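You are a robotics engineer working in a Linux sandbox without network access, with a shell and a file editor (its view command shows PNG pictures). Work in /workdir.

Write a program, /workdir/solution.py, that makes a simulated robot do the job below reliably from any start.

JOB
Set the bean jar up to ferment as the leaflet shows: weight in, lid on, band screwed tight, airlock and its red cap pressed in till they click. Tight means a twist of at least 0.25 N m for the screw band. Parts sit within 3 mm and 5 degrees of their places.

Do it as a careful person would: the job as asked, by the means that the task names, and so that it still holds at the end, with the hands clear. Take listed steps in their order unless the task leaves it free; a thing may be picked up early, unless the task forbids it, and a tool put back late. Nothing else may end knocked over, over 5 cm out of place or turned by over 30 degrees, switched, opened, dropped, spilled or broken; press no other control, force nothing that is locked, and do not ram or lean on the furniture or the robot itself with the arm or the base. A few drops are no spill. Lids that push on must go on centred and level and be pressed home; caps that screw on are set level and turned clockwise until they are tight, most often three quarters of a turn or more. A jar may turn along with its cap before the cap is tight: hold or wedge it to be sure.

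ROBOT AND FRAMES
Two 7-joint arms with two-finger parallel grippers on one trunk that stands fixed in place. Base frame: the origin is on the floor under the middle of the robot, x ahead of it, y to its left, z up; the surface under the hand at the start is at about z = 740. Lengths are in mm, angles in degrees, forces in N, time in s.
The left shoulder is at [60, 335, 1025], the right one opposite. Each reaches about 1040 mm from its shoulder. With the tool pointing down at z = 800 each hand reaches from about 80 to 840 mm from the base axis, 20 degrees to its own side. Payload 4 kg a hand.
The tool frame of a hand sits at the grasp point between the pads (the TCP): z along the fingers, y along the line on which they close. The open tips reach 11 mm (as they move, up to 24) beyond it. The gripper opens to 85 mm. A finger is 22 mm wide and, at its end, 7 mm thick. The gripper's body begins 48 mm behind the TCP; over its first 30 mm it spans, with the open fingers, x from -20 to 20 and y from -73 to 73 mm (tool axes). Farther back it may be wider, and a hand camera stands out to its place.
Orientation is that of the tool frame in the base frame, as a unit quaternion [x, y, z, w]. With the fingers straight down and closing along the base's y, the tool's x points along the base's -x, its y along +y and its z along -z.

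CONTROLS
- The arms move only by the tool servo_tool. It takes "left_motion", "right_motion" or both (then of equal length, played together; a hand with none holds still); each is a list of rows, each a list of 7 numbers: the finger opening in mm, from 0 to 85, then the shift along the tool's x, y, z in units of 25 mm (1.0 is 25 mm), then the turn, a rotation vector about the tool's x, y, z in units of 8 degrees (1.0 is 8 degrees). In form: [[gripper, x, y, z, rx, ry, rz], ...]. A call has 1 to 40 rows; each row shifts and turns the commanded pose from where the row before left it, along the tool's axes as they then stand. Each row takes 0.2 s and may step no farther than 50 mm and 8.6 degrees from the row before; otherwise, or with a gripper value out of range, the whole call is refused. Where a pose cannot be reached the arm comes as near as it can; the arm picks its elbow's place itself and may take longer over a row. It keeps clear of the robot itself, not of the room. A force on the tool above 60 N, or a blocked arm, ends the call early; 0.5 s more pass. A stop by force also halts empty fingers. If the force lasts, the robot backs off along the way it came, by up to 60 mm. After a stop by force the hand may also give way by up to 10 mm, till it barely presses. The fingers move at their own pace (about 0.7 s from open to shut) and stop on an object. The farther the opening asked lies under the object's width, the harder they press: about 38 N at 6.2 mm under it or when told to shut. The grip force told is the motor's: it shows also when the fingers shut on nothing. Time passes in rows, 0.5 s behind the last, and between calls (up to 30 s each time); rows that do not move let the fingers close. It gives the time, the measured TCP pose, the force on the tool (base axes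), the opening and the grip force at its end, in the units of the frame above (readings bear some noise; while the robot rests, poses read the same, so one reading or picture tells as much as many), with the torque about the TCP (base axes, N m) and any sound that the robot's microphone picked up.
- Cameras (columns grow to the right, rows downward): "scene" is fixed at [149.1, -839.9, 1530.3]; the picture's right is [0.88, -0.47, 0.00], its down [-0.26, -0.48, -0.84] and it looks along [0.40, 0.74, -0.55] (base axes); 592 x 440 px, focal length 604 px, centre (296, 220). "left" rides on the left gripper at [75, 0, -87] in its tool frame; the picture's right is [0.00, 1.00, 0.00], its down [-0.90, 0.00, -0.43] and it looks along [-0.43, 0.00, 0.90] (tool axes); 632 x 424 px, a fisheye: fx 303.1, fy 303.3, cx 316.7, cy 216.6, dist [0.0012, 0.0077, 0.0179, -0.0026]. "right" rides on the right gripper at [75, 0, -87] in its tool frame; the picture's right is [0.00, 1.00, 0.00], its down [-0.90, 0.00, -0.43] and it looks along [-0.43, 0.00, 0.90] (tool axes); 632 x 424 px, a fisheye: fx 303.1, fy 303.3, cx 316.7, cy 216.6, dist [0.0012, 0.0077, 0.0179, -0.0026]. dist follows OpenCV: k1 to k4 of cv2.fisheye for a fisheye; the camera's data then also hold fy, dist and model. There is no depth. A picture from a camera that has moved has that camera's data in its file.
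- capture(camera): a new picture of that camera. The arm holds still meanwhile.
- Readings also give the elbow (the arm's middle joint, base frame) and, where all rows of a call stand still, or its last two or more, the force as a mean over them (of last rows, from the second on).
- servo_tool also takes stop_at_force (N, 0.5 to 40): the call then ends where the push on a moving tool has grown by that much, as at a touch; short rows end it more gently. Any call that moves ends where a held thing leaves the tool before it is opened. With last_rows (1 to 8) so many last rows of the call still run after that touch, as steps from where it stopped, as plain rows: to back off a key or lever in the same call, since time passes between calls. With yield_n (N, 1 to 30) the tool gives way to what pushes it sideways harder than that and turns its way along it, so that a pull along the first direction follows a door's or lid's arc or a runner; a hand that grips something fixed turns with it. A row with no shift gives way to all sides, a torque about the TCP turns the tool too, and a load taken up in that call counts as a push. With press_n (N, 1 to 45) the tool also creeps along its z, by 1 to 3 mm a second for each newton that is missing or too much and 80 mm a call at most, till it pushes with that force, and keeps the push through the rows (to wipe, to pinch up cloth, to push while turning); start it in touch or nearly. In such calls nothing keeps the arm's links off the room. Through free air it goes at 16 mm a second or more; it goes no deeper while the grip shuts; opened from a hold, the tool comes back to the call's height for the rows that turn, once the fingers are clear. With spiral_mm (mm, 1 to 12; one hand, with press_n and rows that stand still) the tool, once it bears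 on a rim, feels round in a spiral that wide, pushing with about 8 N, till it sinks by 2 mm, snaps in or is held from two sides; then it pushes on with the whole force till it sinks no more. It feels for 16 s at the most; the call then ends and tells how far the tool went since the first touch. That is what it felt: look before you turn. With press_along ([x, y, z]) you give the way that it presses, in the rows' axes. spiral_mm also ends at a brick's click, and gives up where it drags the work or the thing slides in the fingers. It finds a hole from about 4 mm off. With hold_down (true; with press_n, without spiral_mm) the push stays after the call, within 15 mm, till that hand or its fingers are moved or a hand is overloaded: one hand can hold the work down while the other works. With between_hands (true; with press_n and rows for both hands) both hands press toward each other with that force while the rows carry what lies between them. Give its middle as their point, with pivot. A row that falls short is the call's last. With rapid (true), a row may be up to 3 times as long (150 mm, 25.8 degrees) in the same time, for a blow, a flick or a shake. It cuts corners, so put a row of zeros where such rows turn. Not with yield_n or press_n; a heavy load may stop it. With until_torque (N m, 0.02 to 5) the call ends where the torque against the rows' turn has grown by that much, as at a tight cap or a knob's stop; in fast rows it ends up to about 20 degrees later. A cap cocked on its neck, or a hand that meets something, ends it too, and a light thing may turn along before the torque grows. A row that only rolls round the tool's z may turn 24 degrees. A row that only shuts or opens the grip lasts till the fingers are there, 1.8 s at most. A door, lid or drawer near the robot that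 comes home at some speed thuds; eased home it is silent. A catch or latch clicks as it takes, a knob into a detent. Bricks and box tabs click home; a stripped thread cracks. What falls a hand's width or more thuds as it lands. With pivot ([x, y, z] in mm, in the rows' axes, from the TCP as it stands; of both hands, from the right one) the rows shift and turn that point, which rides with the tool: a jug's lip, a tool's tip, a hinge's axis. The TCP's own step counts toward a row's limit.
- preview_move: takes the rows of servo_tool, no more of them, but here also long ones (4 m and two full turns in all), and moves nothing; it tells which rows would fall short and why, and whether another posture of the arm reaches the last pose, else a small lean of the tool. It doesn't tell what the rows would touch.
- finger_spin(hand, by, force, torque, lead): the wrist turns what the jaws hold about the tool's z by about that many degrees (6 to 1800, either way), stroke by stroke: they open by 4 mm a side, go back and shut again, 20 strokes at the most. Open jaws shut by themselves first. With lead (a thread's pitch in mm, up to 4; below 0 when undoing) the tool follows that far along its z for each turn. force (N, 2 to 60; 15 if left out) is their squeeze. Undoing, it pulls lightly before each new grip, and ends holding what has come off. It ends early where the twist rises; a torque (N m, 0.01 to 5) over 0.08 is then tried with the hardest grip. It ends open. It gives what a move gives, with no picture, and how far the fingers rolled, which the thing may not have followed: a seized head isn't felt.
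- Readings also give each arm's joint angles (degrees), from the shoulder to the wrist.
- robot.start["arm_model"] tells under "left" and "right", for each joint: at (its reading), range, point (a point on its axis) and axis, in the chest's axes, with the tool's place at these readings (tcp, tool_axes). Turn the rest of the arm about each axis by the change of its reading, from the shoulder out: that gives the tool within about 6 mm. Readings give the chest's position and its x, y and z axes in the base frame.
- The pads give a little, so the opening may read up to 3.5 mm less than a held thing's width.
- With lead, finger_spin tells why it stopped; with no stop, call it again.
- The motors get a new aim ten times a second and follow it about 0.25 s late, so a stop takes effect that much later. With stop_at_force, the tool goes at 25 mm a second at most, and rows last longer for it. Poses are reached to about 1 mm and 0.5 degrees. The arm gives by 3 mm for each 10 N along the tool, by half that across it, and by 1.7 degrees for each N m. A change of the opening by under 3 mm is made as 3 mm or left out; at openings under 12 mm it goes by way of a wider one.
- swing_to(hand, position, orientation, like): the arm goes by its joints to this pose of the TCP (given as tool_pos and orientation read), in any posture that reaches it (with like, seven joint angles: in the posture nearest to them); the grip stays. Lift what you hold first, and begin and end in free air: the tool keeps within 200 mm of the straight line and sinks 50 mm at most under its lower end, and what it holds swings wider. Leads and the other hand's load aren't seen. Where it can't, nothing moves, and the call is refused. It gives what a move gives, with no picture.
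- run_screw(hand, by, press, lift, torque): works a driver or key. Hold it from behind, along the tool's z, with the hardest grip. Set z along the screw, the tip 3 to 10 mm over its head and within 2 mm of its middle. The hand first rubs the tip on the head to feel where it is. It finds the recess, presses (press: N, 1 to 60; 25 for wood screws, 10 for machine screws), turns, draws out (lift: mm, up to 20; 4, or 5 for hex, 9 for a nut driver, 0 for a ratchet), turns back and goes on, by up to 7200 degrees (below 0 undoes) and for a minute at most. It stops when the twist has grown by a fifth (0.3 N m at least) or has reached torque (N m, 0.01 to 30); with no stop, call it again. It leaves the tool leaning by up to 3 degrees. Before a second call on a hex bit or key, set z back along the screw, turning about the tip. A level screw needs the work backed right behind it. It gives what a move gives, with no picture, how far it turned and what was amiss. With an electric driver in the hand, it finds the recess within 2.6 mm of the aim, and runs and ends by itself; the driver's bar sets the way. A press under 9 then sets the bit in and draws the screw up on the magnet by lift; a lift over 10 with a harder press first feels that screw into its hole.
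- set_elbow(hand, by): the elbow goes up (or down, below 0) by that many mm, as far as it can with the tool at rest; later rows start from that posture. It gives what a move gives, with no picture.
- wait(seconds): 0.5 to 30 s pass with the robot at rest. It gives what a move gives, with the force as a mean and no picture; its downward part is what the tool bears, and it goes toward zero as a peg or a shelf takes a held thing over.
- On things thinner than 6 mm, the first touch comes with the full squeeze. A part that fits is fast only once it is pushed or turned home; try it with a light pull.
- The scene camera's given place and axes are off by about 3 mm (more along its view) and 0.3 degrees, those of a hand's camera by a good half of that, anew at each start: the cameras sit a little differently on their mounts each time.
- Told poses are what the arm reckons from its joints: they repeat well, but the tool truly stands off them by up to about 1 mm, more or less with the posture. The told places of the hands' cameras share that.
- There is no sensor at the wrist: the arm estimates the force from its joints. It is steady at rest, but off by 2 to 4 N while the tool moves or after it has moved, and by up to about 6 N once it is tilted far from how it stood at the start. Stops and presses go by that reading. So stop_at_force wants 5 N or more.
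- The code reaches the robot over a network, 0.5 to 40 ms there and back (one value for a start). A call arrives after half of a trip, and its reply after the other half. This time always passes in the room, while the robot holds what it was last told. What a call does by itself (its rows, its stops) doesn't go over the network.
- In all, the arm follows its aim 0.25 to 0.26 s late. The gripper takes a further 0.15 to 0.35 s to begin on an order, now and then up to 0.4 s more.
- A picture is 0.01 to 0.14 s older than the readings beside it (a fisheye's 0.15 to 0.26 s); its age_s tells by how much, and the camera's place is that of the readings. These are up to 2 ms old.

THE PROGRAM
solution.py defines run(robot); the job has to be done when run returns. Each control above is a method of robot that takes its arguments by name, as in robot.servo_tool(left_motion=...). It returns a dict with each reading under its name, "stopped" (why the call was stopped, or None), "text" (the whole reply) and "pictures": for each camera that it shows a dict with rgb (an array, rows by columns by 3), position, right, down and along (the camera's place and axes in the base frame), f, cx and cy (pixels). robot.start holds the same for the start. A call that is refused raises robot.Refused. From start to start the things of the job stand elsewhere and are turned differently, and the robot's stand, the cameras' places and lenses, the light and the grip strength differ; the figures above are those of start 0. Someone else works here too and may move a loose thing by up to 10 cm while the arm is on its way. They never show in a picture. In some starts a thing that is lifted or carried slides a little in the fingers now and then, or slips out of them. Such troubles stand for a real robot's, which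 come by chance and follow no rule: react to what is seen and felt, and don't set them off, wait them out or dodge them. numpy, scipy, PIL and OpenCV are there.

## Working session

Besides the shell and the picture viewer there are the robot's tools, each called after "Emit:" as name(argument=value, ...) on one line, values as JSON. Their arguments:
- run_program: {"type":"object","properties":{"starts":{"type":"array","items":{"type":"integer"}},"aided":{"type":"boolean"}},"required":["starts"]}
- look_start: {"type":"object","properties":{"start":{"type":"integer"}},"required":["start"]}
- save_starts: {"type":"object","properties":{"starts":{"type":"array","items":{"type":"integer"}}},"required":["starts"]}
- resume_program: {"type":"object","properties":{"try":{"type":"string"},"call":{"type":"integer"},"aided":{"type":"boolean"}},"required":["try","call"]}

Start 0 reads:
time: 0.0
left_tool_pos: [427.2, 170.8, 1088.1]
left_orientation: [0.0, 1.0, 0.0, 0.001]
left_contact_force: [0.0, 0.0, 0.0]
left_ft_torque: [0.0, 0.0, 0.0]
left_gripper_width: 85.1
left_grasp_force: 0.0
left_joint angles: [-2.2, 14.8, -33.7, 84.2, 8.2, 83.4, 148.4]
left_elbow: [164.2, 339.7, 1432.1]
right_tool_pos: [442.4, -125.0, 1099.3]
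right_orientation: [0.0, 1.0, -0.001, 0.0]
right_contact_force: [0.0, 0.0, 0.0]
right_ft_torque: [0.0, 0.0, 0.0]
right_gripper_width: 85.1
right_grasp_force: 0.1
right_joint angles: [7.5, 19.3, -30.5, 76.0, 9.7, 87.3, 143.0]
right_elbow: [196.0, -319.1, 1423.0]
chest position: [0.0, 0.0, 1024.7]
chest axes: [[1.0, -0.0004, 0.0], [0.0004, 1.0, 0.0], [0.0, 0.0, 1.0]]
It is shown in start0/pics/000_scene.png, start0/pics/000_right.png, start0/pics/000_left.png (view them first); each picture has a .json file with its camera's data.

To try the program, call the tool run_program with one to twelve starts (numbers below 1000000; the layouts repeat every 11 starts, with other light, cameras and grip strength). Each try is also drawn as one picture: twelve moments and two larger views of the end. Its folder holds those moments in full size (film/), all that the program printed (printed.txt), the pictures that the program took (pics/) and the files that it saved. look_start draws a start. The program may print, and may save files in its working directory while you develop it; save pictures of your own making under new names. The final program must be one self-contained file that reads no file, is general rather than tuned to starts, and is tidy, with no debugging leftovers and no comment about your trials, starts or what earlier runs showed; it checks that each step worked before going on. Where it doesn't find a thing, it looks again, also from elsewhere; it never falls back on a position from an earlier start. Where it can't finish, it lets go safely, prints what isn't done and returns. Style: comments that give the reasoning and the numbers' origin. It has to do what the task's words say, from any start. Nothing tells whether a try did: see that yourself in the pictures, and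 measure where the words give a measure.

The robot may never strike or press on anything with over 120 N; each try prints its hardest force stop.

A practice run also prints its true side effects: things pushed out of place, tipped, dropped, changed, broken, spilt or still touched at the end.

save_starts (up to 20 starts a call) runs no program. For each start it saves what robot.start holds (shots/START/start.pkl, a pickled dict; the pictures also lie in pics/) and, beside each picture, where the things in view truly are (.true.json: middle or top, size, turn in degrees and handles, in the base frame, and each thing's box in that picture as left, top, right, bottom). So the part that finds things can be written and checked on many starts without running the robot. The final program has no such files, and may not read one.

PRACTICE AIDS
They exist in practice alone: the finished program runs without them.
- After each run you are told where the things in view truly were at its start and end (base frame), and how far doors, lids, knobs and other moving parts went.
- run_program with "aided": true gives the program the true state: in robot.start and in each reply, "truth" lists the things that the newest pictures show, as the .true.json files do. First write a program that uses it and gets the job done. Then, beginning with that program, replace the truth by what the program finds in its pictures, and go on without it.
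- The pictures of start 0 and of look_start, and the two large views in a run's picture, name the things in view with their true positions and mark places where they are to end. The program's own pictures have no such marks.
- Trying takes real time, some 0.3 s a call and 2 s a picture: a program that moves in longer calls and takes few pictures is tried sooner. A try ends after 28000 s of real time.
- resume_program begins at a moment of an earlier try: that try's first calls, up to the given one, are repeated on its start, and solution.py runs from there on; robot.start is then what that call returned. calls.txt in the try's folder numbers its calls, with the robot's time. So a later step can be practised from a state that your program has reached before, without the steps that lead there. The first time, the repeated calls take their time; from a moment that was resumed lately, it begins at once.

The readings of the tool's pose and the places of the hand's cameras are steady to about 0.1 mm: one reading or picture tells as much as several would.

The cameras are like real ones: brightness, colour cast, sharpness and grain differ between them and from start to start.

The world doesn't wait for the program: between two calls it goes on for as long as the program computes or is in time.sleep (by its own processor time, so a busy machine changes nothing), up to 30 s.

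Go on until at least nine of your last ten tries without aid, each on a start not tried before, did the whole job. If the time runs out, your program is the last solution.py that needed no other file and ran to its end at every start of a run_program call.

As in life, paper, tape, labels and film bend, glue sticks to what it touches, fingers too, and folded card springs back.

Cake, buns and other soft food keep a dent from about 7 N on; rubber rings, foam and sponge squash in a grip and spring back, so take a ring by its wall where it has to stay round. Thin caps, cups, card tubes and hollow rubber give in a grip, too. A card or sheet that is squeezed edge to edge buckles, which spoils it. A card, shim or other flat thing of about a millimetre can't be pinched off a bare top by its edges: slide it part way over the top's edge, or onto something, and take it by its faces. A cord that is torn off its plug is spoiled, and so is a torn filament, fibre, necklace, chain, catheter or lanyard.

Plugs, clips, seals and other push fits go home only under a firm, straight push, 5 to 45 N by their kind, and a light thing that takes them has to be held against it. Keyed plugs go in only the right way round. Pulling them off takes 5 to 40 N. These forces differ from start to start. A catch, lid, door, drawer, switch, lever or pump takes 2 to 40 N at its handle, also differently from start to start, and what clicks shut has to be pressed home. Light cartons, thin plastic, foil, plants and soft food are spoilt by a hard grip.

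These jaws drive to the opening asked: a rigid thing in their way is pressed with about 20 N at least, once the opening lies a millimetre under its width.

```bash
cd /workdir; ls -laR . | head -50; cat start0/pics/*.json; nproc; free -g; python3 -c "import cv2, scipy, numpy; print(cv2.__version__, scipy.__version__, numpy.__version__)"
```

```text
.:
total 16
drwxr-xr-x  4 agent agent 4096 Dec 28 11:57 .
drwxr-xr-x 22 root  root  4096 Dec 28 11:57 ..
drwxr-xr-x  2 agent agent 4096 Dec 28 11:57 pics
drwxr-xr-x  3 agent agent 4096 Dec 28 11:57 start0

./pics:
total 8
drwxr-xr-x 2 agent agent 4096 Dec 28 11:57 .
drwxr-xr-x 4 agent agent 4096 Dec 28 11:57 ..

./start0:
total 12
drwxr-xr-x 3 agent agent 4096 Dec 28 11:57 .
drwxr-xr-x 4 agent agent 4096 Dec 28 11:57 ..
drwxr-xr-x 2 agent agent 4096 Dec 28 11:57 pics

./start0/pics:
total 1056
drwxr-xr-x 2 agent agent   4096 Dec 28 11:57 .
drwxr-xr-x 3 agent agent   4096 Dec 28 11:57 ..
-rw-r--r-- 1 agent agent    271 Jan  1  1970 000_left.json
-rw-r--r-- 1 agent agent 354851 Jan  1  1970 000_left.png
-rw-r--r-- 1 agent agent    272 Jan  1  1970 000_right.json
-rw-r--r-- 1 agent agent 295969 Jan  1  1970 000_right.png
-rw-r--r-- 1 agent agent    194 Jan  1  1970 000_scene.json
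-rw-r--r-- 1 agent agent 401514 Jan  1  1970 000_scene.png
{"position": [350.7, 171.6, 1175.3], "right": [-0.0005, 1.0, -0.0021], "down": [0.9022, 0.0013, 0.4313], "along": [0.4313, -0.0017, -0.9022], "f": 303.1, "cx": 316.7, "cy": 216.6, "fy": 303.3, "dist": [0.0012, 0.0077, 0.0179, -0.0026], "model": "fisheye", "age_s": 0.183}{"position": [367.8, -124.3, 1186.7], "right": [-0.0002, 1.0, -0.0029], "down": [0.9029, 0.0014, 0.4299], "along": [0.4299, -0.0024, -0.9029], "f": 303.1, "cx": 316.7, "cy": 216.6, "fy": 303.3, "dist": [0.0012, 0.0077, 0.0179, -0.0026], "model": "fisheye", "age_s": 0.189}{"position": [149.1, -839.9, 1530.3], "right": [0.8812, -0.4727, 0.0], "down": [-0.258, -0.481, -0.8379], "along": [0.396, 0.7384, -0.5458], "f": 604.4, "cx": 296.0, "cy": 220.0, "age_s": 0.043}2
               total        used        free      shared  buff/cache   available
Mem:               3           0           3           0           0           3
Swap:              0           0           0
4.12.0 1.16.1 2.3.5
```

View /workdir/start0/pics/000_scene.png

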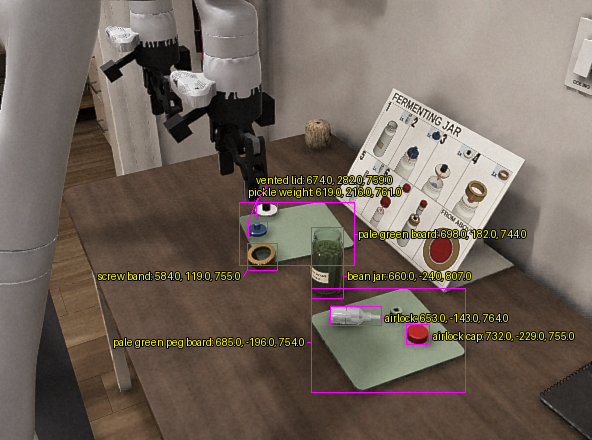

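View /workdir/start0/pics/000_right.png

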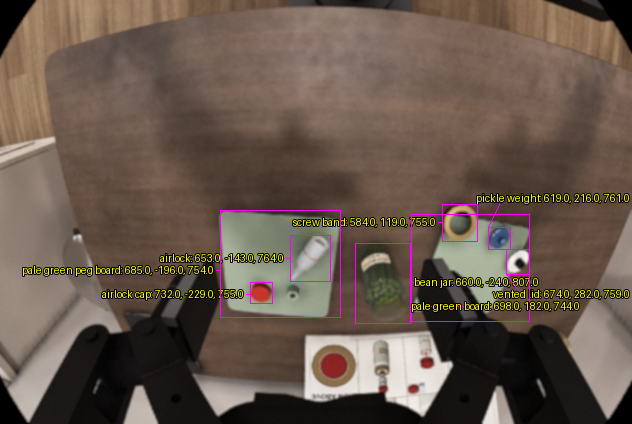

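View /workdir/start0/pics/000_left.png

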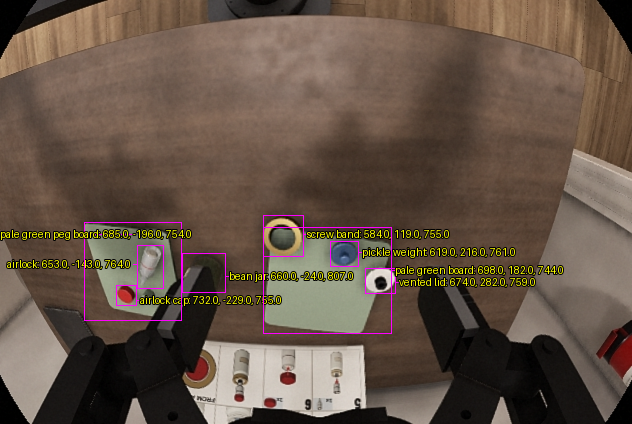

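Emit:
save_starts(starts=[0,1,2,3,4,5,6,7,8,9,10,11,12,13,14,15,16,17,18,19])

```text
shots/0: start.pkl, pics/000_scene.true.json, pics/000_right.true.json, pics/000_left.true.json
shots/1: start.pkl, pics/000_scene.true.json, pics/000_right.true.json, pics/000_left.true.json
shots/2: start.pkl, pics/000_scene.true.json, pics/000_right.true.json, pics/000_left.true.json
shots/3: start.pkl, pics/000_scene.true.json, pics/000_right.true.json, pics/000_left.true.json
shots/4: start.pkl, pics/000_scene.true.json, pics/000_right.true.json, pics/000_left.true.json
shots/5: start.pkl, pics/000_scene.true.json, pics/000_right.true.json, pics/000_left.true.json
shots/6: start.pkl, pics/000_scene.true.json, pics/000_right.true.json, pics/000_left.true.json
shots/7: start.pkl, pics/000_scene.true.json, pics/000_right.true.json, pics/000_left.true.json
shots/8: start.pkl, pics/000_scene.true.json, pics/000_right.true.json, pics/000_left.true.json
shots/9: start.pkl, pics/000_scene.true.json, pics/000_right.true.json, pics/000_left.true.json
shots/10: start.pkl, pics/000_scene.true.json, pics/000_right.true.json, pics/000_left.true.json
shots/11: start.pkl, pics/000_scene.true.json, pics/000_right.true.json, pics/000_left.true.json
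shots/12: start.pkl, pics/000_scene.true.json, pics/000_right.true.json, pics/000_left.true.json
shots/13: start.pkl, pics/000_scene.true.json, pics/000_right.true.json, pics/000_left.true.json
shots/14: start.pkl, pics/000_scene.true.json, pics/000_right.true.json, pics/000_left.true.json
shots/15: start.pkl, pics/000_scene.true.json, pics/000_right.true.json, pics/000_left.true.json
shots/16: start.pkl, pics/000_scene.true.json, pics/000_right.true.json, pics/000_left.true.json
shots/17: start.pkl, pics/000_scene.true.json, pics/000_right.true.json, pics/000_left.true.json
shots/18: start.pkl, pics/000_scene.true.json, pics/000_right.true.json, pics/000_left.true.json
shots/19: start.pkl, pics/000_scene.true.json, pics/000_right.true.json, pics/000_left.true.json
```

```bash
cd /workdir; ls shots/0 shots/0/pics; cat shots/0/pics/000_scene.true.json; echo; python3 -c "
import pickle, pprint
d=pickle.load(open('shots/0/start.pkl','rb'))
for k,v in d.items():
    if k=='pictures':
        for c,p in v.items(): print(c,{a:(b.shape if hasattr(b,'shape') else b) for a,b in p.items()})
    else: print(k, v)
"
```

```text
shots/0:
pics
start.pkl

shots/0/pics:
000_left.json
000_left.png
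000_left.true.json
000_right.json
000_right.png
000_right.true.json
000_scene.json
000_scene.png
000_scene.true.json
{"time_s": 0.0, "things": [{"name": "bean jar", "centre": [660.0, -24.0, 807.0], "size": [62.0, 62.0, 135.0], "yaw": -70.0, "tilt": 0, "foot_top_z": [740.0, 875.0], "box": [311, 227, 343, 298]}, {"name": "pickle weight", "centre": [619.0, 216.0, 761.0], "size": [44.0, 44.0, 26.0], "yaw": -174.0, "tilt": 0, "foot_top_z": [748.0, 774.0], "box": [248, 221, 267, 237]}, {"name": "vented lid", "centre": [674.0, 282.0, 759.0], "size": [52.0, 52.0, 23.0], "yaw": 83.0, "tilt": 0, "foot_top_z": [748.0, 771.0], "box": [256, 202, 277, 217]}, {"name": "screw band", "centre": [584.0, 119.0, 755.0], "size": [61.0, 61.0, 18.0], "yaw": -170.0, "tilt": 13, "foot_top_z": [739.0, 772.0], "box": [247, 243, 277, 270]}, {"name": "airlock", "centre": [653.0, -143.0, 764.0], "size": [32.0, 32.0, 93.0], "yaw": -107.0, "tilt": 90, "foot_top_z": [748.0, 780.0], "box": [330, 306, 381, 325]}, {"name": "airlock cap", "centre": [732.0, -229.0, 755.0], "size": [38.0, 38.0, 15.0], "yaw": -171.0, "tilt": 0, "foot_top_z": [748.0, 763.0], "box": [406, 324, 429, 344]}, {"name": "pale green peg board", "centre": [685.0, -196.0, 754.0], "size": [200.0, 220.0, 28.0], "yaw": -95.0, "tilt": 0, "foot_top_z": [740.0, 768.0], "box": [311, 288, 465, 392]}, {"name": "pale green board", "centre": [698.0, 182.0, 744.0], "size": [200.0, 220.0, 8.0], "yaw": -99.0, "tilt": 0, "foot_top_z": [740.0, 748.0], "box": [239, 202, 354, 265]}]}
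stopped None
text time: 0.0
left_tool_pos: [427.2, 170.8, 1088.1]
left_orientation: [0.0, 1.0, 0.0, 0.001]
left_contact_force: [0.0, 0.0, 0.0]
left_ft_torque: [0.0, 0.0, 0.0]
left_gripper_width: 85.1
left_grasp_force: 0.0
left_joint angles: [-2.2, 14.8, -33.7, 84.2, 8.2, 83.4, 148.4]
left_elbow: [164.2, 339.7, 1432.1]
right_tool_pos: [442.4, -125.0, 1099.3]
right_orientation: [0.0, 1.0, -0.001, 0.0]
right_contact_force: [0.0, 0.0, 0.0]
right_ft_torque: [0.0, 0.0, 0.0]
right_gripper_width: 85.1
right_grasp_force: 0.1
right_joint angles: [7.5, 19.3, -30.5, 76.0, 9.7, 87.3, 143.0]
right_elbow: [196.0, -319.1, 1423.0]
chest position: [0.0, 0.0, 1024.7]
chest axes: [[1.0, -0.0004, 0.0], [0.0004, 1.0, 0.0], [0.0, 0.0, 1.0]]
time 0.0
left_tool_pos [427.2, 170.8, 1088.1]
left_orientation [0.0, 1.0, 0.0, 0.001]
left_contact_force [0.0, 0.0, 0.0]
left_ft_torque [0.0, 0.0, 0.0]
left_gripper_width 85.1
left_grasp_force 0.0
left_joint angles [-2.2, 14.8, -33.7, 84.2, 8.2, 83.4, 148.4]
left_elbow [164.2, 339.7, 1432.1]
right_tool_pos [442.4, -125.0, 1099.3]
right_orientation [0.0, 1.0, -0.001, 0.0]
right_contact_force [0.0, 0.0, 0.0]
right_ft_torque [0.0, 0.0, 0.0]
right_gripper_width 85.1
right_grasp_force 0.1
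right_joint angles [7.5, 19.3, -30.5, 76.0, 9.7, 87.3, 143.0]
right_elbow [196.0, -319.1, 1423.0]
chest position [0.0, 0.0, 1024.7]
chest axes [[1.0, -0.0004, 0.0], [0.0004, 1.0, 0.0], [0.0, 0.0, 1.0]]
scene {'position': (3,), 'right': (3,), 'down': (3,), 'along': (3,), 'f': 604.4, 'cx': 296.0, 'cy': 220.0, 'age_s': 0.043, 'rgb': (440, 592, 3)}
right {'position': (3,), 'right': (3,), 'down': (3,), 'along': (3,), 'f': 303.1, 'cx': 316.7, 'cy': 216.6, 'fy': 303.3, 'dist': (4,), 'model': 'fisheye', 'age_s': 0.189, 'rgb': (424, 632, 3)}
left {'position': (3,), 'right': (3,), 'down': (3,), 'along': (3,), 'f': 303.1, 'cx': 316.7, 'cy': 216.6, 'fy': 303.3, 'dist': (4,), 'model': 'fisheye', 'age_s': 0.183, 'rgb': (424, 632, 3)}
arm_model {'left': {'at': [-2.19, 14.85, -33.7, 84.18, 8.23, 83.38, 148.42], 'range': [[-175.0, 175.0], [-126.0, 126.0], [-175.0, 175.0], [2.0, 145.0], [-175.0, 175.0], [-117.0, 117.0], [-175.0, 175.0]], 'point': [[60.0, 330.0, -128.4], [59.8, 335.4, 0.0], [113.4, 343.8, 203.4], [164.1, 340.4, 407.6], [337.3, 226.6, 384.8], [426.9, 171.4, 372.7], [427.0, 171.1, 205.2]], 'axis': [[0.0, 0.0, -1.0], [-0.0382, 0.9993, 0.0], [0.256, 0.0098, 0.9666], [0.5042, 0.8518, -0.1422], [0.8465, -0.5201, -0.114], [0.5235, 0.852, 0.0001], [0.0012, -0.0006, -1.0]], 'slides': [False, False, False, False, False, False, False], 'tcp': [427.1, 171.0, 63.2], 'tool_axes': [[-1.0, -0.0001, -0.0012], [-0.0001, 1.0, -0.0006], [0.0012, -0.0006, -1.0]]}, 'right': {'at': [7.45, 19.3, -30.48, 76.02, 9.7, 87.27, 143.01], 'range': [[-175.0, 175.0], [-126.0, 126.0], [-175.0, 175.0], [2.0, 145.0], [-175.0, 175.0], [-117.0, 117.0], [-175.0, 175.0]], 'point': [[60.0, -330.0, -128.4], [60.7, -335.3, 0.0], [130.5, -332.6, 198.6], [195.7, -318.6, 398.2], [358.2, -188.3, 389.2], [442.7, -124.5,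 384.0], [442.5, -124.5, 216.6]], 'axis': [[0.0, 0.0, 1.0], [-0.1297, 0.9916, 0.0], [-0.3277, -0.0429, -0.9438], [-0.5865, 0.7924, 0.1676], [-0.798, -0.6008, 0.0484], [-0.6015, 0.7989, -0.0006], [0.0002, 0.001, 1.0]], 'slides': [False, False, False, False, False, False, False], 'tcp': [442.5, -124.7, 74.5], 'tool_axes': [[-1.0, 0.0002, 0.0002], [0.0002, 1.0, -0.001], [-0.0002, -0.001, -1.0]]}}
```

```bash
cd /workdir; mkdir -p view; cat > mont.py <<'E'
import cv2, sys, numpy as np
def mont(files, out, cols=3, scale=1.0):
    ims=[cv2.imread(f) if isinstance(f,str) else f for f in files]
    if scale!=1: ims=[cv2.resize(i,None,fx=scale,fy=scale,interpolation=cv2.INTER_CUBIC if scale>1 else cv2.INTER_AREA) for i in ims]
    h=max(i.shape[0] for i in ims); w=max(i.shape[1] for i in ims)
    rows=(len(ims)+cols-1)//cols
    M=np.zeros((rows*h,cols*w,3),np.uint8)
    for k,i in enumerate(ims):
        M[k//cols*h:k//cols*h+i.shape[0],k%cols*w:k%cols*w+i.shape[1]]=i
    cv2.imwrite(out,M)
if __name__=='__main__':
    mont(sys.argv[4:],sys.argv[1],int(sys.argv[2]),float(sys.argv[3]))
E
python3 mont.py view/a.png 3 1 $(for i in 1 2 3 4 5 6 7 8 9 10 11 12; do echo shots/$i/pics/000_scene.png; done)
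```

```text
(no output)
```

View /workdir/view/a.png

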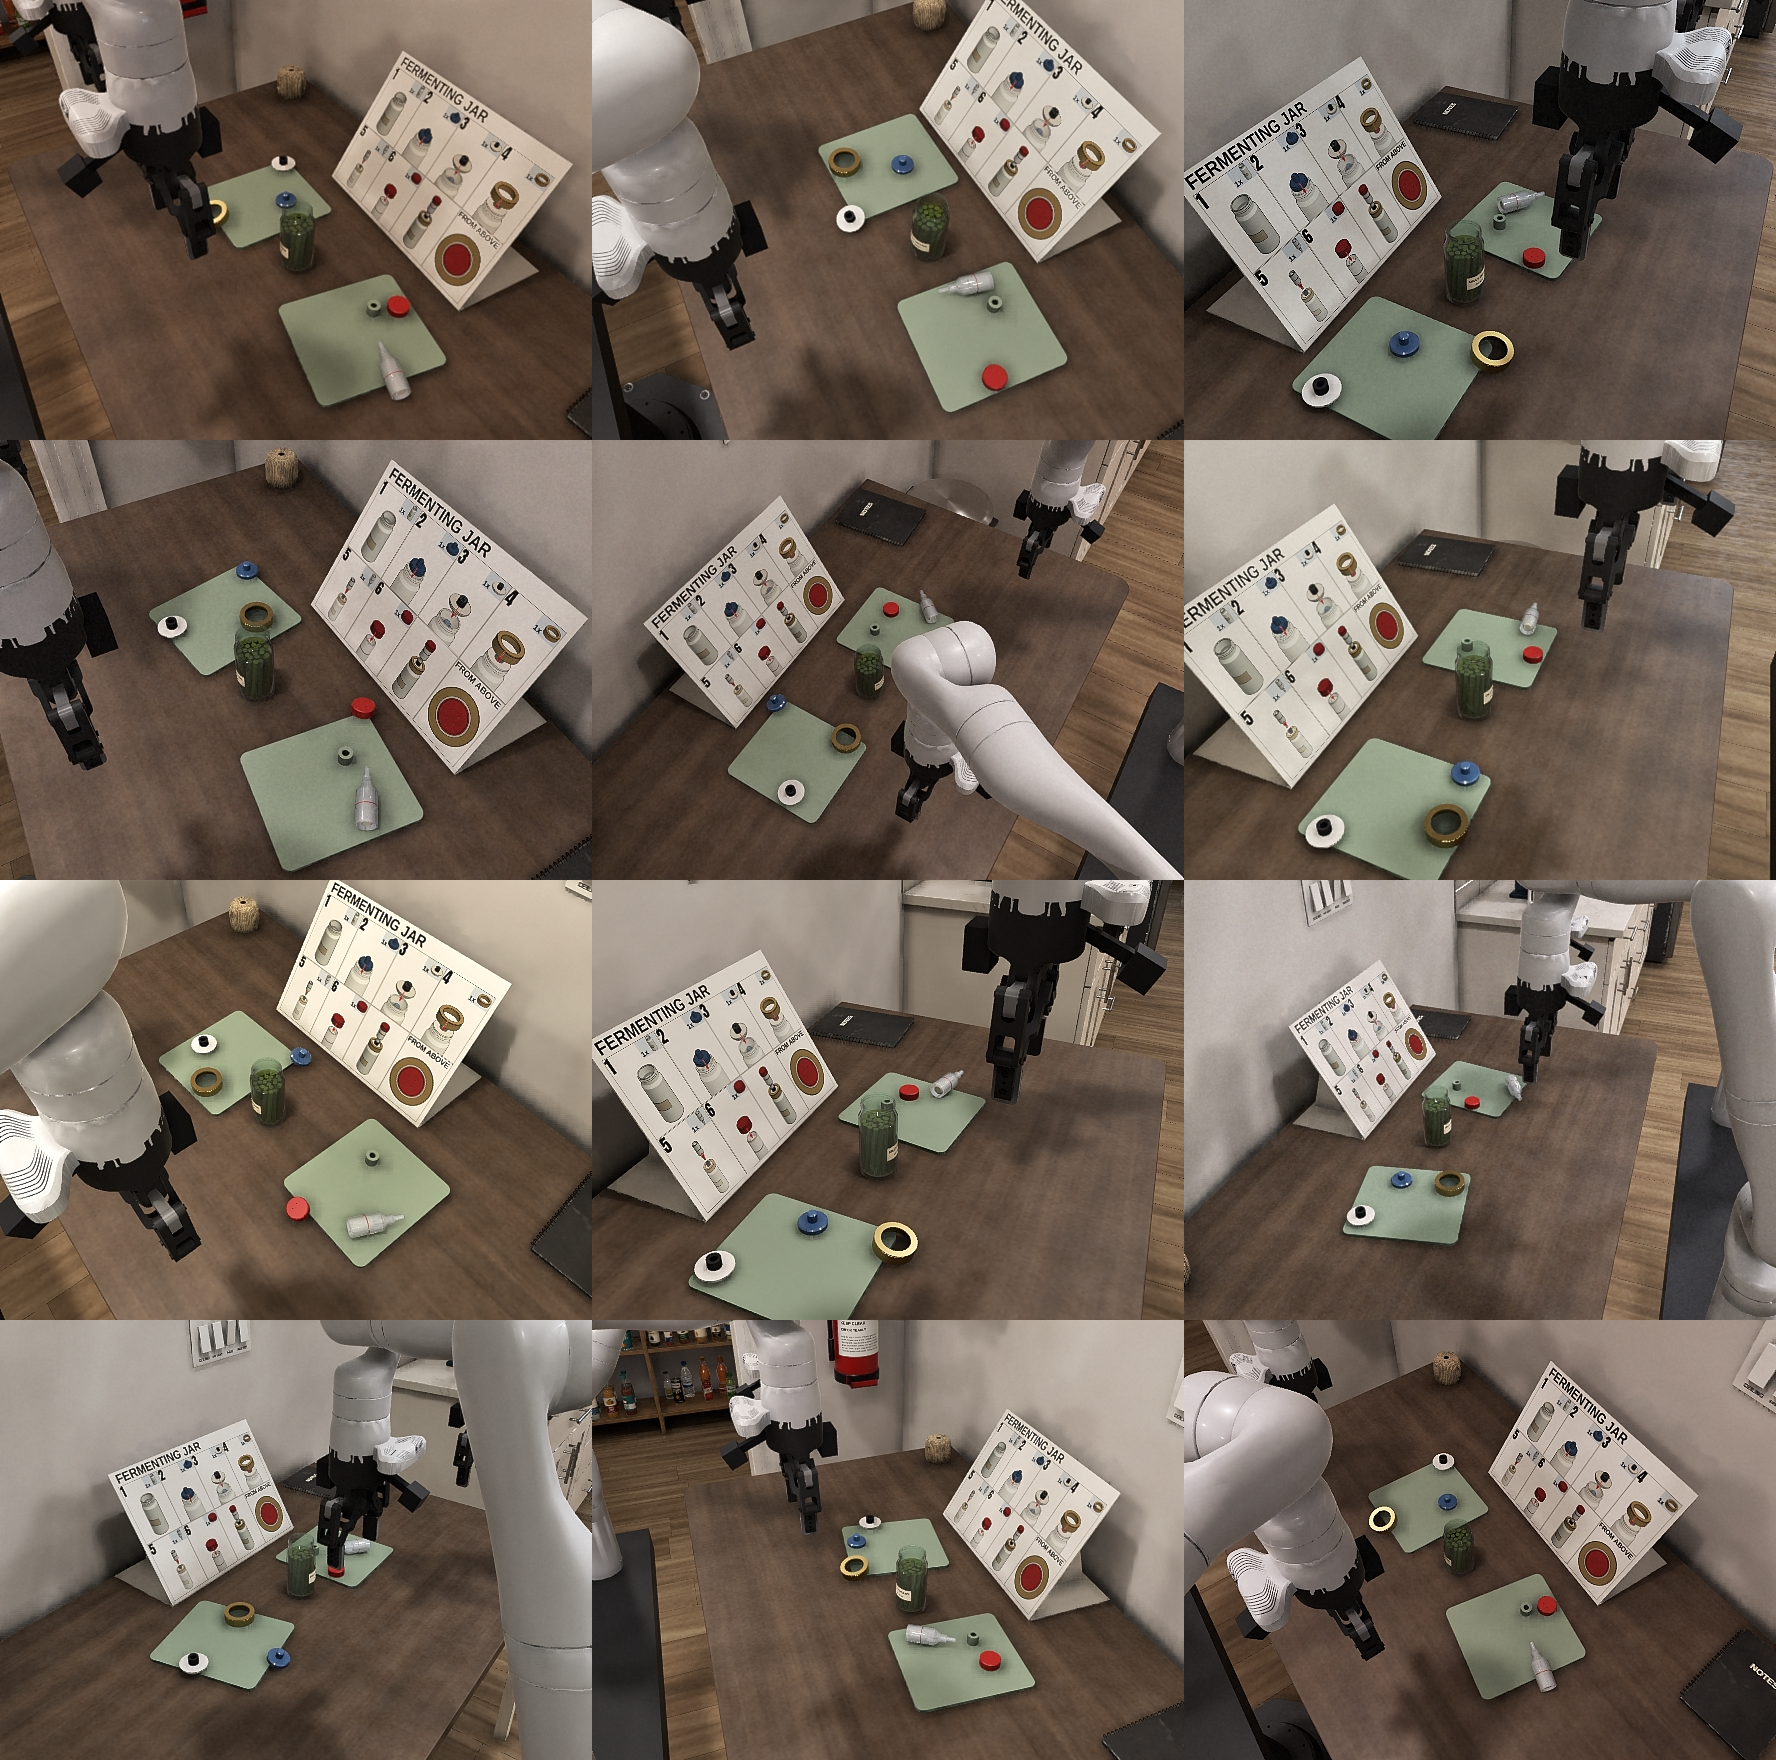

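```bash
cd /workdir; python3 -c "
import json,pickle
for s in range(20):
    T={}
    for c in ('scene','left','right'):
        for t in json.load(open(f'shots/{s}/pics/000_{c}.true.json'))['things']: T[t['name']]=t
    d=pickle.load(open(f'shots/{s}/start.pkl','rb'))
    print('---',s,d['left_tool_pos'],d['right_tool_pos'],d['chest position'], d['left_orientation'], d['pictures']['left']['f'], d['pictures']['right']['f'])
    for n,t in sorted(T.items()): print('   ',n.ljust(22),t['centre'],t['size'],t['yaw'],t['tilt'],t['foot_top_z'], {k:v for k,v in t.items() if k not in ('name','centre','size','yaw','tilt','foot_top_z','box')})
"
```

```text
--- 0 [427.2, 170.8, 1088.1] [442.4, -125.0, 1099.3] [0.0, 0.0, 1024.7] [0.0, 1.0, 0.0, 0.001] 303.1 303.1
    airlock                [653.0, -143.0, 764.0] [32.0, 32.0, 93.0] -107.0 90 [748.0, 780.0] {}
    airlock cap            [732.0, -229.0, 755.0] [38.0, 38.0, 15.0] -171.0 0 [748.0, 763.0] {}
    bean jar               [660.0, -24.0, 807.0] [62.0, 62.0, 135.0] -70.0 0 [740.0, 875.0] {}
    pale green board       [698.0, 182.0, 744.0] [200.0, 220.0, 8.0] -99.0 0 [740.0, 748.0] {}
    pale green peg board   [685.0, -196.0, 754.0] [200.0, 220.0, 28.0] -95.0 0 [740.0, 768.0] {}
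    pickle weight          [619.0, 216.0, 761.0] [44.0, 44.0, 26.0] -174.0 0 [748.0, 774.0] {}
    screw band             [584.0, 119.0, 755.0] [61.0, 61.0, 18.0] -170.0 13 [739.0, 772.0] {}
    vented lid             [674.0, 282.0, 759.0] [52.0, 52.0, 23.0] 83.0 0 [748.0, 771.0] {}
--- 1 [431.5, 158.8, 1065.1] [405.8, -216.0, 1092.5] [0.1, 0.0, 1024.8] [-0.001, 1.0, 0.0, 0.0] 303.1 303.1
    airlock                [648.0, -342.0, 764.0] [32.0, 32.0, 93.0] 165.0 91 [744.0, 783.0] {}
    airlock cap            [740.0, -255.0, 755.0] [38.0, 38.0, 15.0] 86.0 0 [748.0, 763.0] {}
    bean jar               [657.0, -65.0, 807.0] [62.0, 62.0, 135.0] -110.0 0 [740.0, 875.0] {}
    pale green board       [689.0, 114.0, 744.0] [200.0, 220.0, 8.0] -93.0 0 [740.0, 748.0] {}
    pale green peg board   [655.0, -258.0, 754.0] [200.0, 220.0, 28.0] -102.0 0 [740.0, 768.0] {}
    pickle weight          [725.0, 83.0, 761.0] [44.0, 44.0, 26.0] -40.0 0 [748.0, 774.0] {}
    screw band             [577.0, 122.0, 757.0] [61.0, 61.0, 18.0] 121.0 15 [737.0, 776.0] {}
    vented lid             [785.0, 192.0, 759.0] [52.0, 52.0, 23.0] 16.0 0 [748.0, 771.0] {}
--- 2 [445.1, 116.1, 1119.4] [398.1, -230.5, 1099.6] [0.0, 0.0, 1024.8] [0.0, 1.0, 0.0, 0.001] 303.1 303.1
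    airlock                [743.0, -195.0, 764.0] [32.0, 32.0, 93.0] -109.0 90 [748.0, 780.0] {}
    airlock cap            [708.0, -350.0, 755.0] [38.0, 38.0, 15.0] 172.0 0 [748.0, 763.0] {}
    bean jar               [729.0, -91.0, 807.0] [62.0, 62.0, 135.0] -74.0 0 [740.0, 875.0] {}
    pickle weight          [770.0, 90.0, 761.0] [44.0, 44.0, 26.0] -16.0 0 [748.0, 774.0] {}
    screw band             [669.0, 142.0, 757.0] [61.0, 61.0, 18.0] 18.0 0 [748.0, 766.0] {}
    vented lid             [627.0, 19.0, 756.0] [52.0, 52.0, 23.0] -161.0 13 [739.0, 773.0] {}
--- 3 [445.2, 115.3, 1125.1] [452.0, -302.1, 1107.3] [0.1, 0.0, 1025.0] [0.0, 1.0, 0.0, 0.0] 303.1 303.1
    airlock                [677.0, -331.0, 764.0] [32.0, 32.0, 93.0] 150.0 90 [748.0, 780.0] {}
    airlock cap            [600.0, -197.0, 755.0] [38.0, 38.0, 15.0] 26.0 0 [748.0, 763.0] {}
    bean jar               [675.0, -85.0, 807.0] [62.0, 62.0, 135.0] -100.0 0 [740.0, 875.0] {}
    pale green peg board   [647.0, -282.0, 754.0] [200.0, 220.0, 28.0] -97.0 0 [740.0, 768.0] {}
    pickle weight          [702.0, 56.0, 761.0] [44.0, 44.0, 26.0] -118.0 0 [748.0, 774.0] {}
    screw band             [581.0, 15.0, 755.0] [61.0, 61.0, 18.0] -164.0 11 [740.0, 769.0] {}
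    vented lid             [761.0, 174.0, 759.0] [52.0, 52.0, 23.0] -16.0 0 [748.0, 771.0] {}
--- 4 [430.4, 161.5, 1127.3] [400.1, -226.4, 1106.3] [0.1, 0.2, 1024.8] [0.001, 1.0, 0.0, 0.0] 303.1 303.1
    airlock                [710.0, -279.0, 764.0] [32.0, 32.0, 93.0] 137.0 90 [748.0, 780.0] {}
    airlock cap            [793.0, -138.0, 752.0] [38.0, 38.0, 15.0] -126.0 15 [740.0, 765.0] {}
    bean jar               [661.0, -13.0, 807.0] [62.0, 62.0, 135.0] -105.0 0 [740.0, 875.0] {}
    pickle weight          [766.0, 251.0, 761.0] [44.0, 44.0, 26.0] 171.0 0 [748.0, 774.0] {}
    screw band             [727.0, 125.0, 757.0] [61.0, 61.0, 18.0] 172.0 0 [748.0, 766.0] {}
    vented lid             [582.0, 176.0, 759.0] [52.0, 52.0, 23.0] 99.0 0 [748.0, 771.0] {}
--- 5 [434.3, 153.2, 1066.1] [476.9, -328.2, 1088.3] [-0.1, -0.1, 1024.8] [0.0, 1.0, -0.001, 0.0] 303.1 303.1
    airlock                [711.0, -376.0, 764.0] [32.0, 32.0, 93.0] 42.0 90 [748.0, 780.0] {}
    airlock cap            [781.0, -325.0, 755.0] [38.0, 38.0, 15.0] 180.0 0 [748.0, 763.0] {}
    bean jar               [710.0, -114.0, 807.0] [62.0, 62.0, 135.0] -80.0 0 [740.0, 875.0] {}
    pale green peg board   [742.0, -282.0, 754.0] [200.0, 220.0, 28.0] -89.0 0 [740.0, 768.0] {}
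    pickle weight          [864.0, 28.0, 759.0] [44.0, 44.0, 26.0] -165.0 20 [738.0, 780.0] {}
    screw band             [682.0, 24.0, 757.0] [61.0, 61.0, 18.0] -164.0 0 [748.0, 766.0] {}
    vented lid             [710.0, 179.0, 759.0] [52.0, 52.0, 23.0] 178.0 0 [748.0, 771.0] {}
--- 6 [443.4, 122.7, 1130.9] [413.1, -201.3, 1128.3] [0.0, 0.1, 1024.7] [0.001, 1.0, 0.001, 0.001] 303.1 303.1
    airlock                [646.0, -342.0, 764.0] [32.0, 32.0, 93.0] 5.0 90 [744.0, 783.0] {}
    airlock cap            [607.0, -228.0, 755.0] [38.0, 38.0, 15.0] 135.0 0 [748.0, 763.0] {}
    bean jar               [660.0, -59.0, 807.0] [62.0, 62.0, 135.0] -81.0 0 [740.0, 875.0] {}
    pickle weight          [616.0, 89.0, 761.0] [44.0, 44.0, 26.0] -116.0 0 [748.0, 774.0] {}
    screw band             [604.0, 188.0, 757.0] [61.0, 61.0, 18.0] -15.0 0 [748.0, 766.0] {}
    vented lid             [758.0, 255.0, 759.0] [52.0, 52.0, 23.0] 121.0 0 [748.0, 771.0] {}
--- 7 [488.4, 237.3, 1035.1] [416.3, -195.7, 1104.9] [0.0, -0.2, 1024.8] [0.002, 1.0, 0.0, 0.001] 303.1 303.1
    airlock                [706.0, -254.0, 764.0] [32.0, 32.0, 93.0] 56.0 90 [748.0, 780.0] {}
    airlock cap            [625.0, -151.0, 753.0] [38.0, 38.0, 15.0] -80.0 17 [739.0, 766.0] {}
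    bean jar               [711.0, 39.0, 807.0] [62.0, 62.0, 135.0] -110.0 0 [740.0, 875.0] {}
    pale green board       [727.0, 203.0, 744.0] [200.0, 220.0, 8.0] -86.0 0 [740.0, 748.0] {}
    pickle weight          [845.0, 106.0, 758.0] [44.0, 44.0, 26.0] -99.0 18 [737.0, 780.0] {}
    screw band             [655.0, 170.0, 757.0] [61.0, 61.0, 18.0] -171.0 0 [748.0, 766.0] {}
    vented lid             [707.0, 261.0, 759.0] [52.0, 52.0, 23.0] 72.0 0 [748.0, 771.0] {}
--- 8 [431.5, 159.9, 1116.0] [396.8, -232.6, 1125.3] [-0.2, -0.1, 1025.0] [0.001, 1.0, 0.0, 0.001] 303.1 303.1
    airlock                [651.0, -363.0, 764.0] [32.0, 32.0, 93.0] -16.0 90 [744.0, 783.0] {}
    airlock cap            [713.0, -303.0, 755.0] [38.0, 38.0, 15.0] -138.0 0 [748.0, 763.0] {}
    bean jar               [677.0, -80.0, 807.0] [62.0, 62.0, 135.0] -83.0 0 [740.0, 875.0] {}
    pickle weight          [707.0, 84.0, 761.0] [44.0, 44.0, 26.0] 102.0 0 [748.0, 774.0] {}
    screw band             [583.0, 75.0, 755.0] [61.0, 61.0, 18.0] -46.0 12 [737.0, 773.0] {}
    vented lid             [785.0, 209.0, 759.0] [52.0, 52.0, 23.0] 65.0 0 [748.0, 771.0] {}
--- 9 [427.8, 169.0, 1097.4] [504.8, -202.2, 1054.0] [0.1, 0.1, 1024.9] [0.0, 1.0, 0.0, 0.0] 303.1 303.1
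    airlock                [575.0, -249.0, 764.0] [32.0, 32.0, 93.0] 36.0 90 [748.0, 780.0] {}
    airlock cap            [662.0, -168.0, 755.0] [38.0, 38.0, 15.0] -97.0 0 [748.0, 763.0] {}
    bean jar               [690.0, -15.0, 807.0] [62.0, 62.0, 135.0] -83.0 0 [740.0, 875.0] {}
    pale green board       [664.0, 195.0, 744.0] [200.0, 220.0, 8.0] -78.0 0 [740.0, 748.0] {}
    pale green peg board   [681.0, -252.0, 754.0] [200.0, 220.0, 28.0] -97.0 0 [740.0, 768.0] {}
    pickle weight          [704.0, 149.0, 761.0] [44.0, 44.0, 26.0] -20.0 0 [748.0, 774.0] {}
    screw band             [604.0, 129.0, 757.0] [61.0, 61.0, 18.0] -35.0 0 [748.0, 766.0] {}
    vented lid             [732.0, 269.0, 759.0] [52.0, 52.0, 23.0] 105.0 0 [748.0, 771.0] {}
--- 10 [451.0, 91.1, 1081.0] [438.6, -320.9, 1045.2] [0.0, 0.1, 1024.7] [0.0, 1.0, -0.001, 0.0] 303.1 303.1
    airlock                [716.0, -359.0, 764.0] [32.0, 32.0, 93.0] 43.0 90 [748.0, 780.0] {}
    airlock cap            [695.0, -267.0, 755.0] [38.0, 38.0, 15.0] -155.0 0 [748.0, 763.0] {}
    bean jar               [723.0, -169.0, 807.0] [62.0, 62.0, 135.0] -66.0 0 [740.0, 875.0] {}
    pale green board       [744.0, 58.0, 744.0] [200.0, 220.0, 8.0] -77.0 0 [740.0, 748.0] {}
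    pale green peg board   [743.0, -339.0, 754.0] [200.0, 220.0, 28.0] -89.0 0 [740.0, 768.0] {}
    pickle weight          [623.0, 40.0, 758.0] [44.0, 44.0, 26.0] 5.0 17 [739.0, 778.0] {}
    screw band             [765.0, -12.0, 757.0] [61.0, 61.0, 18.0] -171.0 0 [748.0, 766.0] {}
    vented lid             [740.0, 145.0, 759.0] [52.0, 52.0, 23.0] -100.0 0 [748.0, 771.0] {}
--- 11 [494.6, 225.7, 1038.2] [426.9, -170.1, 1105.4] [-0.1, 0.0, 1024.8] [0.001, 1.0, 0.0, 0.001] 303.1 303.1
    airlock                [653.0, -143.0, 764.0] [32.0, 32.0, 93.0] -107.0 90 [748.0, 780.0] {}
    airlock cap            [732.0, -229.0, 755.0] [38.0, 38.0, 15.0] -171.0 0 [748.0, 763.0] {}
    bean jar               [660.0, -24.0, 807.0] [62.0, 62.0, 135.0] -70.0 0 [740.0, 875.0] {}
    pale green board       [698.0, 182.0, 744.0] [200.0, 220.0, 8.0] -99.0 0 [740.0, 748.0] {}
    pale green peg board   [685.0, -196.0, 754.0] [200.0, 220.0, 28.0] -95.0 0 [740.0, 768.0] {}
    pickle weight          [619.0, 216.0, 761.0] [44.0, 44.0, 26.0] -174.0 0 [748.0, 774.0] {}
    screw band             [584.0, 119.0, 755.0] [61.0, 61.0, 18.0] -170.0 13 [739.0, 772.0] {}
    vented lid             [674.0, 282.0, 759.0] [52.0, 52.0, 23.0] 83.0 0 [748.0, 771.0] {}
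--- 12 [515.0, 173.3, 1027.8] [397.1, -232.2, 1101.2] [-0.1, -0.3, 1024.8] [0.0, 1.0, 0.0, 0.0] 303.1 303.1
    airlock                [648.0, -342.0, 764.0] [32.0, 32.0, 93.0] 165.0 91 [744.0, 783.0] {}
    airlock cap            [740.0, -255.0, 755.0] [38.0, 38.0, 15.0] 86.0 0 [748.0, 763.0] {}
    bean jar               [657.0, -65.0, 807.0] [62.0, 62.0, 135.0] -110.0 0 [740.0, 875.0] {}
    pale green board       [689.0, 114.0, 744.0] [200.0, 220.0, 8.0] -93.0 0 [740.0, 748.0] {}
    pale green peg board   [655.0, -258.0, 754.0] [200.0, 220.0, 28.0] -102.0 0 [740.0, 768.0] {}
    pickle weight          [725.0, 83.0, 761.0] [44.0, 44.0, 26.0] -40.0 0 [748.0, 774.0] {}
    screw band             [577.0, 122.0, 757.0] [61.0, 61.0, 18.0] 121.0 15 [737.0, 776.0] {}
    vented lid             [785.0, 192.0, 759.0] [52.0, 52.0, 23.0] 16.0 0 [748.0, 771.0] {}
--- 13 [437.9, 138.1, 1086.6] [470.5, -272.4, 1084.6] [-0.0, -0.0, 1024.9] [0.002, 1.0, 0.0, 0.0] 303.1 303.1
    airlock                [743.0, -195.0, 764.0] [32.0, 32.0, 93.0] -109.0 90 [748.0, 780.0] {}
    airlock cap            [708.0, -350.0, 755.0] [38.0, 38.0, 15.0] 172.0 0 [748.0, 763.0] {}
    bean jar               [729.0, -91.0, 807.0] [62.0, 62.0, 135.0] -74.0 0 [740.0, 875.0] {}
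    pale green peg board   [730.0, -272.0, 754.0] [200.0, 220.0, 28.0] -94.0 0 [740.0, 768.0] {}
    pickle weight          [770.0, 90.0, 761.0] [44.0, 44.0, 26.0] -16.0 0 [748.0, 774.0] {}
    screw band             [669.0, 142.0, 757.0] [61.0, 61.0, 18.0] 18.0 0 [748.0, 766.0] {}
    vented lid             [627.0, 19.0, 756.0] [52.0, 52.0, 23.0] -161.0 13 [739.0, 773.0] {}
--- 14 [504.3, 199.7, 1052.7] [479.1, -257.3, 1049.1] [-0.1, 0.1, 1024.8] [0.0, 1.0, 0.0, -0.001] 303.1 303.1
    airlock                [677.0, -331.0, 764.0] [32.0, 32.0, 93.0] 150.0 90 [748.0, 780.0] {}
    airlock cap            [600.0, -197.0, 755.0] [38.0, 38.0, 15.0] 26.0 0 [748.0, 763.0] {}
    bean jar               [675.0, -85.0, 807.0] [62.0, 62.0, 135.0] -100.0 0 [740.0, 875.0] {}
    pale green board       [697.0, 91.0, 744.0] [200.0, 220.0, 8.0] -92.0 0 [740.0, 748.0] {}
    pale green peg board   [647.0, -282.0, 754.0] [200.0, 220.0, 28.0] -97.0 0 [740.0, 768.0] {}
    pickle weight          [702.0, 56.0, 761.0] [44.0, 44.0, 26.0] -118.0 0 [748.0, 774.0] {}
    screw band             [581.0, 15.0, 755.0] [61.0, 61.0, 18.0] -164.0 11 [740.0, 769.0] {}
    vented lid             [761.0, 174.0, 759.0] [52.0, 52.0, 23.0] -16.0 0 [748.0, 771.0] {}
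--- 15 [493.3, 227.2, 1065.3] [427.7, -168.5, 1099.8] [-0.0, -0.1, 1024.8] [0.0, 1.0, 0.0, 0.0] 303.1 303.1
    airlock                [711.0, -279.0, 764.0] [32.0, 32.0, 93.0] 137.0 90 [748.0, 780.0] {}
    airlock cap            [794.0, -138.0, 752.0] [38.0, 38.0, 15.0] -126.0 15 [740.0, 765.0] {}
    bean jar               [661.0, -13.0, 807.0] [62.0, 62.0, 135.0] -105.0 0 [740.0, 875.0] {}
    pale green board       [680.0, 164.0, 744.0] [200.0, 220.0, 8.0] -79.0 0 [740.0, 748.0] {}
    pale green peg board   [676.0, -230.0, 754.0] [200.0, 220.0, 28.0] -96.0 0 [740.0, 768.0] {}
    pickle weight          [766.0, 251.0, 761.0] [44.0, 44.0, 26.0] 171.0 0 [748.0, 774.0] {}
    screw band             [727.0, 125.0, 757.0] [61.0, 61.0, 18.0] 172.0 0 [748.0, 766.0] {}
    vented lid             [582.0, 176.0, 759.0] [52.0, 52.0, 23.0] 99.0 0 [748.0, 771.0] {}
--- 16 [450.6, 89.2, 1084.8] [407.8, -212.7, 1099.5] [-0.0, 0.0, 1024.8] [0.001, 1.0, 0.001, -0.001] 303.1 303.1
    airlock                [711.0, -376.0, 764.0] [32.0, 32.0, 93.0] 42.0 90 [748.0, 780.0] {}
    airlock cap            [782.0, -325.0, 755.0] [38.0, 38.0, 15.0] 180.0 0 [748.0, 763.0] {}
    bean jar               [710.0, -114.0, 807.0] [62.0, 62.0, 135.0] -80.0 0 [740.0, 875.0] {}
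    pickle weight          [864.0, 28.0, 759.0] [44.0, 44.0, 26.0] -165.0 20 [738.0, 780.0] {}
    screw band             [682.0, 24.0, 757.0] [61.0, 61.0, 18.0] -164.0 0 [748.0, 766.0] {}
    vented lid             [710.0, 179.0, 759.0] [52.0, 52.0, 23.0] 178.0 0 [748.0, 771.0] {}
--- 17 [441.2, 127.2, 1067.0] [485.0, -245.0, 1060.6] [0.1, -0.0, 1024.8] [0.001, 1.0, 0.0, 0.0] 303.1 303.1
    airlock                [646.0, -342.0, 764.0] [32.0, 32.0, 93.0] 5.0 90 [744.0, 783.0] {}
    airlock cap            [607.0, -228.0, 755.0] [38.0, 38.0, 15.0] 135.0 0 [748.0, 763.0] {}
    bean jar               [660.0, -59.0, 807.0] [62.0, 62.0, 135.0] -81.0 0 [740.0, 875.0] {}
    pale green board       [689.0, 171.0, 744.0] [200.0, 220.0, 8.0] -93.0 0 [740.0, 748.0] {}
    pale green peg board   [696.0, -240.0, 754.0] [200.0, 220.0, 28.0] -90.0 0 [740.0, 768.0] {}
    pickle weight          [616.0, 89.0, 761.0] [44.0, 44.0, 26.0] -116.0 0 [748.0, 774.0] {}
    screw band             [604.0, 188.0, 757.0] [61.0, 61.0, 18.0] -15.0 0 [748.0, 766.0] {}
    vented lid             [758.0, 255.0, 759.0] [52.0, 52.0, 23.0] 121.0 0 [748.0, 771.0] {}
--- 18 [415.9, 197.2, 1130.9] [419.1, -189.0, 1130.6] [0.1, 0.1, 1024.8] [0.0, 1.0, -0.001, 0.0] 303.1 303.1
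    airlock                [706.0, -254.0, 764.0] [32.0, 32.0, 93.0] 56.0 90 [748.0, 780.0] {}
    airlock cap            [625.0, -151.0, 753.0] [38.0, 38.0, 15.0] -80.0 17 [739.0, 766.0] {}
    bean jar               [711.0, 39.0, 807.0] [62.0, 62.0, 135.0] -110.0 0 [740.0, 875.0] {}
    pickle weight          [845.0, 106.0, 758.0] [44.0, 44.0, 26.0] -99.0 18 [737.0, 780.0] {}
    screw band             [655.0, 170.0, 757.0] [61.0, 61.0, 18.0] -171.0 0 [748.0, 766.0] {}
    vented lid             [707.0, 261.0, 759.0] [52.0, 52.0, 23.0] 72.0 0 [748.0, 771.0] {}
--- 19 [435.0, 148.3, 1078.5] [481.7, -251.3, 1027.5] [0.0, 0.1, 1025.0] [0.001, 1.0, 0.0, 0.0] 303.1 303.1
    airlock                [651.0, -363.0, 764.0] [32.0, 32.0, 93.0] -16.0 90 [744.0, 783.0] {}
    airlock cap            [713.0, -303.0, 755.0] [38.0, 38.0, 15.0] -138.0 0 [748.0, 763.0] {}
    bean jar               [677.0, -80.0, 807.0] [62.0, 62.0, 135.0] -83.0 0 [740.0, 875.0] {}
    pale green board       [698.0, 146.0, 744.0] [200.0, 220.0, 8.0] -91.0 0 [740.0, 748.0] {}
    pale green peg board   [689.0, -265.0, 754.0] [200.0, 220.0, 28.0] -96.0 0 [740.0, 768.0] {}
    pickle weight          [707.0, 84.0, 761.0] [44.0, 44.0, 26.0] 102.0 0 [748.0, 774.0] {}
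    screw band             [583.0, 75.0, 755.0] [61.0, 61.0, 18.0] -46.0 12 [737.0, 773.0] {}
    vented lid             [785.0, 209.0, 759.0] [52.0, 52.0, 23.0] 65.0 0 [748.0, 771.0] {}
```

```bash
cd /workdir; python3 mont.py view/a.png 3 1 $(for i in 1 2 3 4 5 6; do echo shots/$i/pics/000_left.png shots/$i/pics/000_right.png; done)
```

```text
(no output)
```

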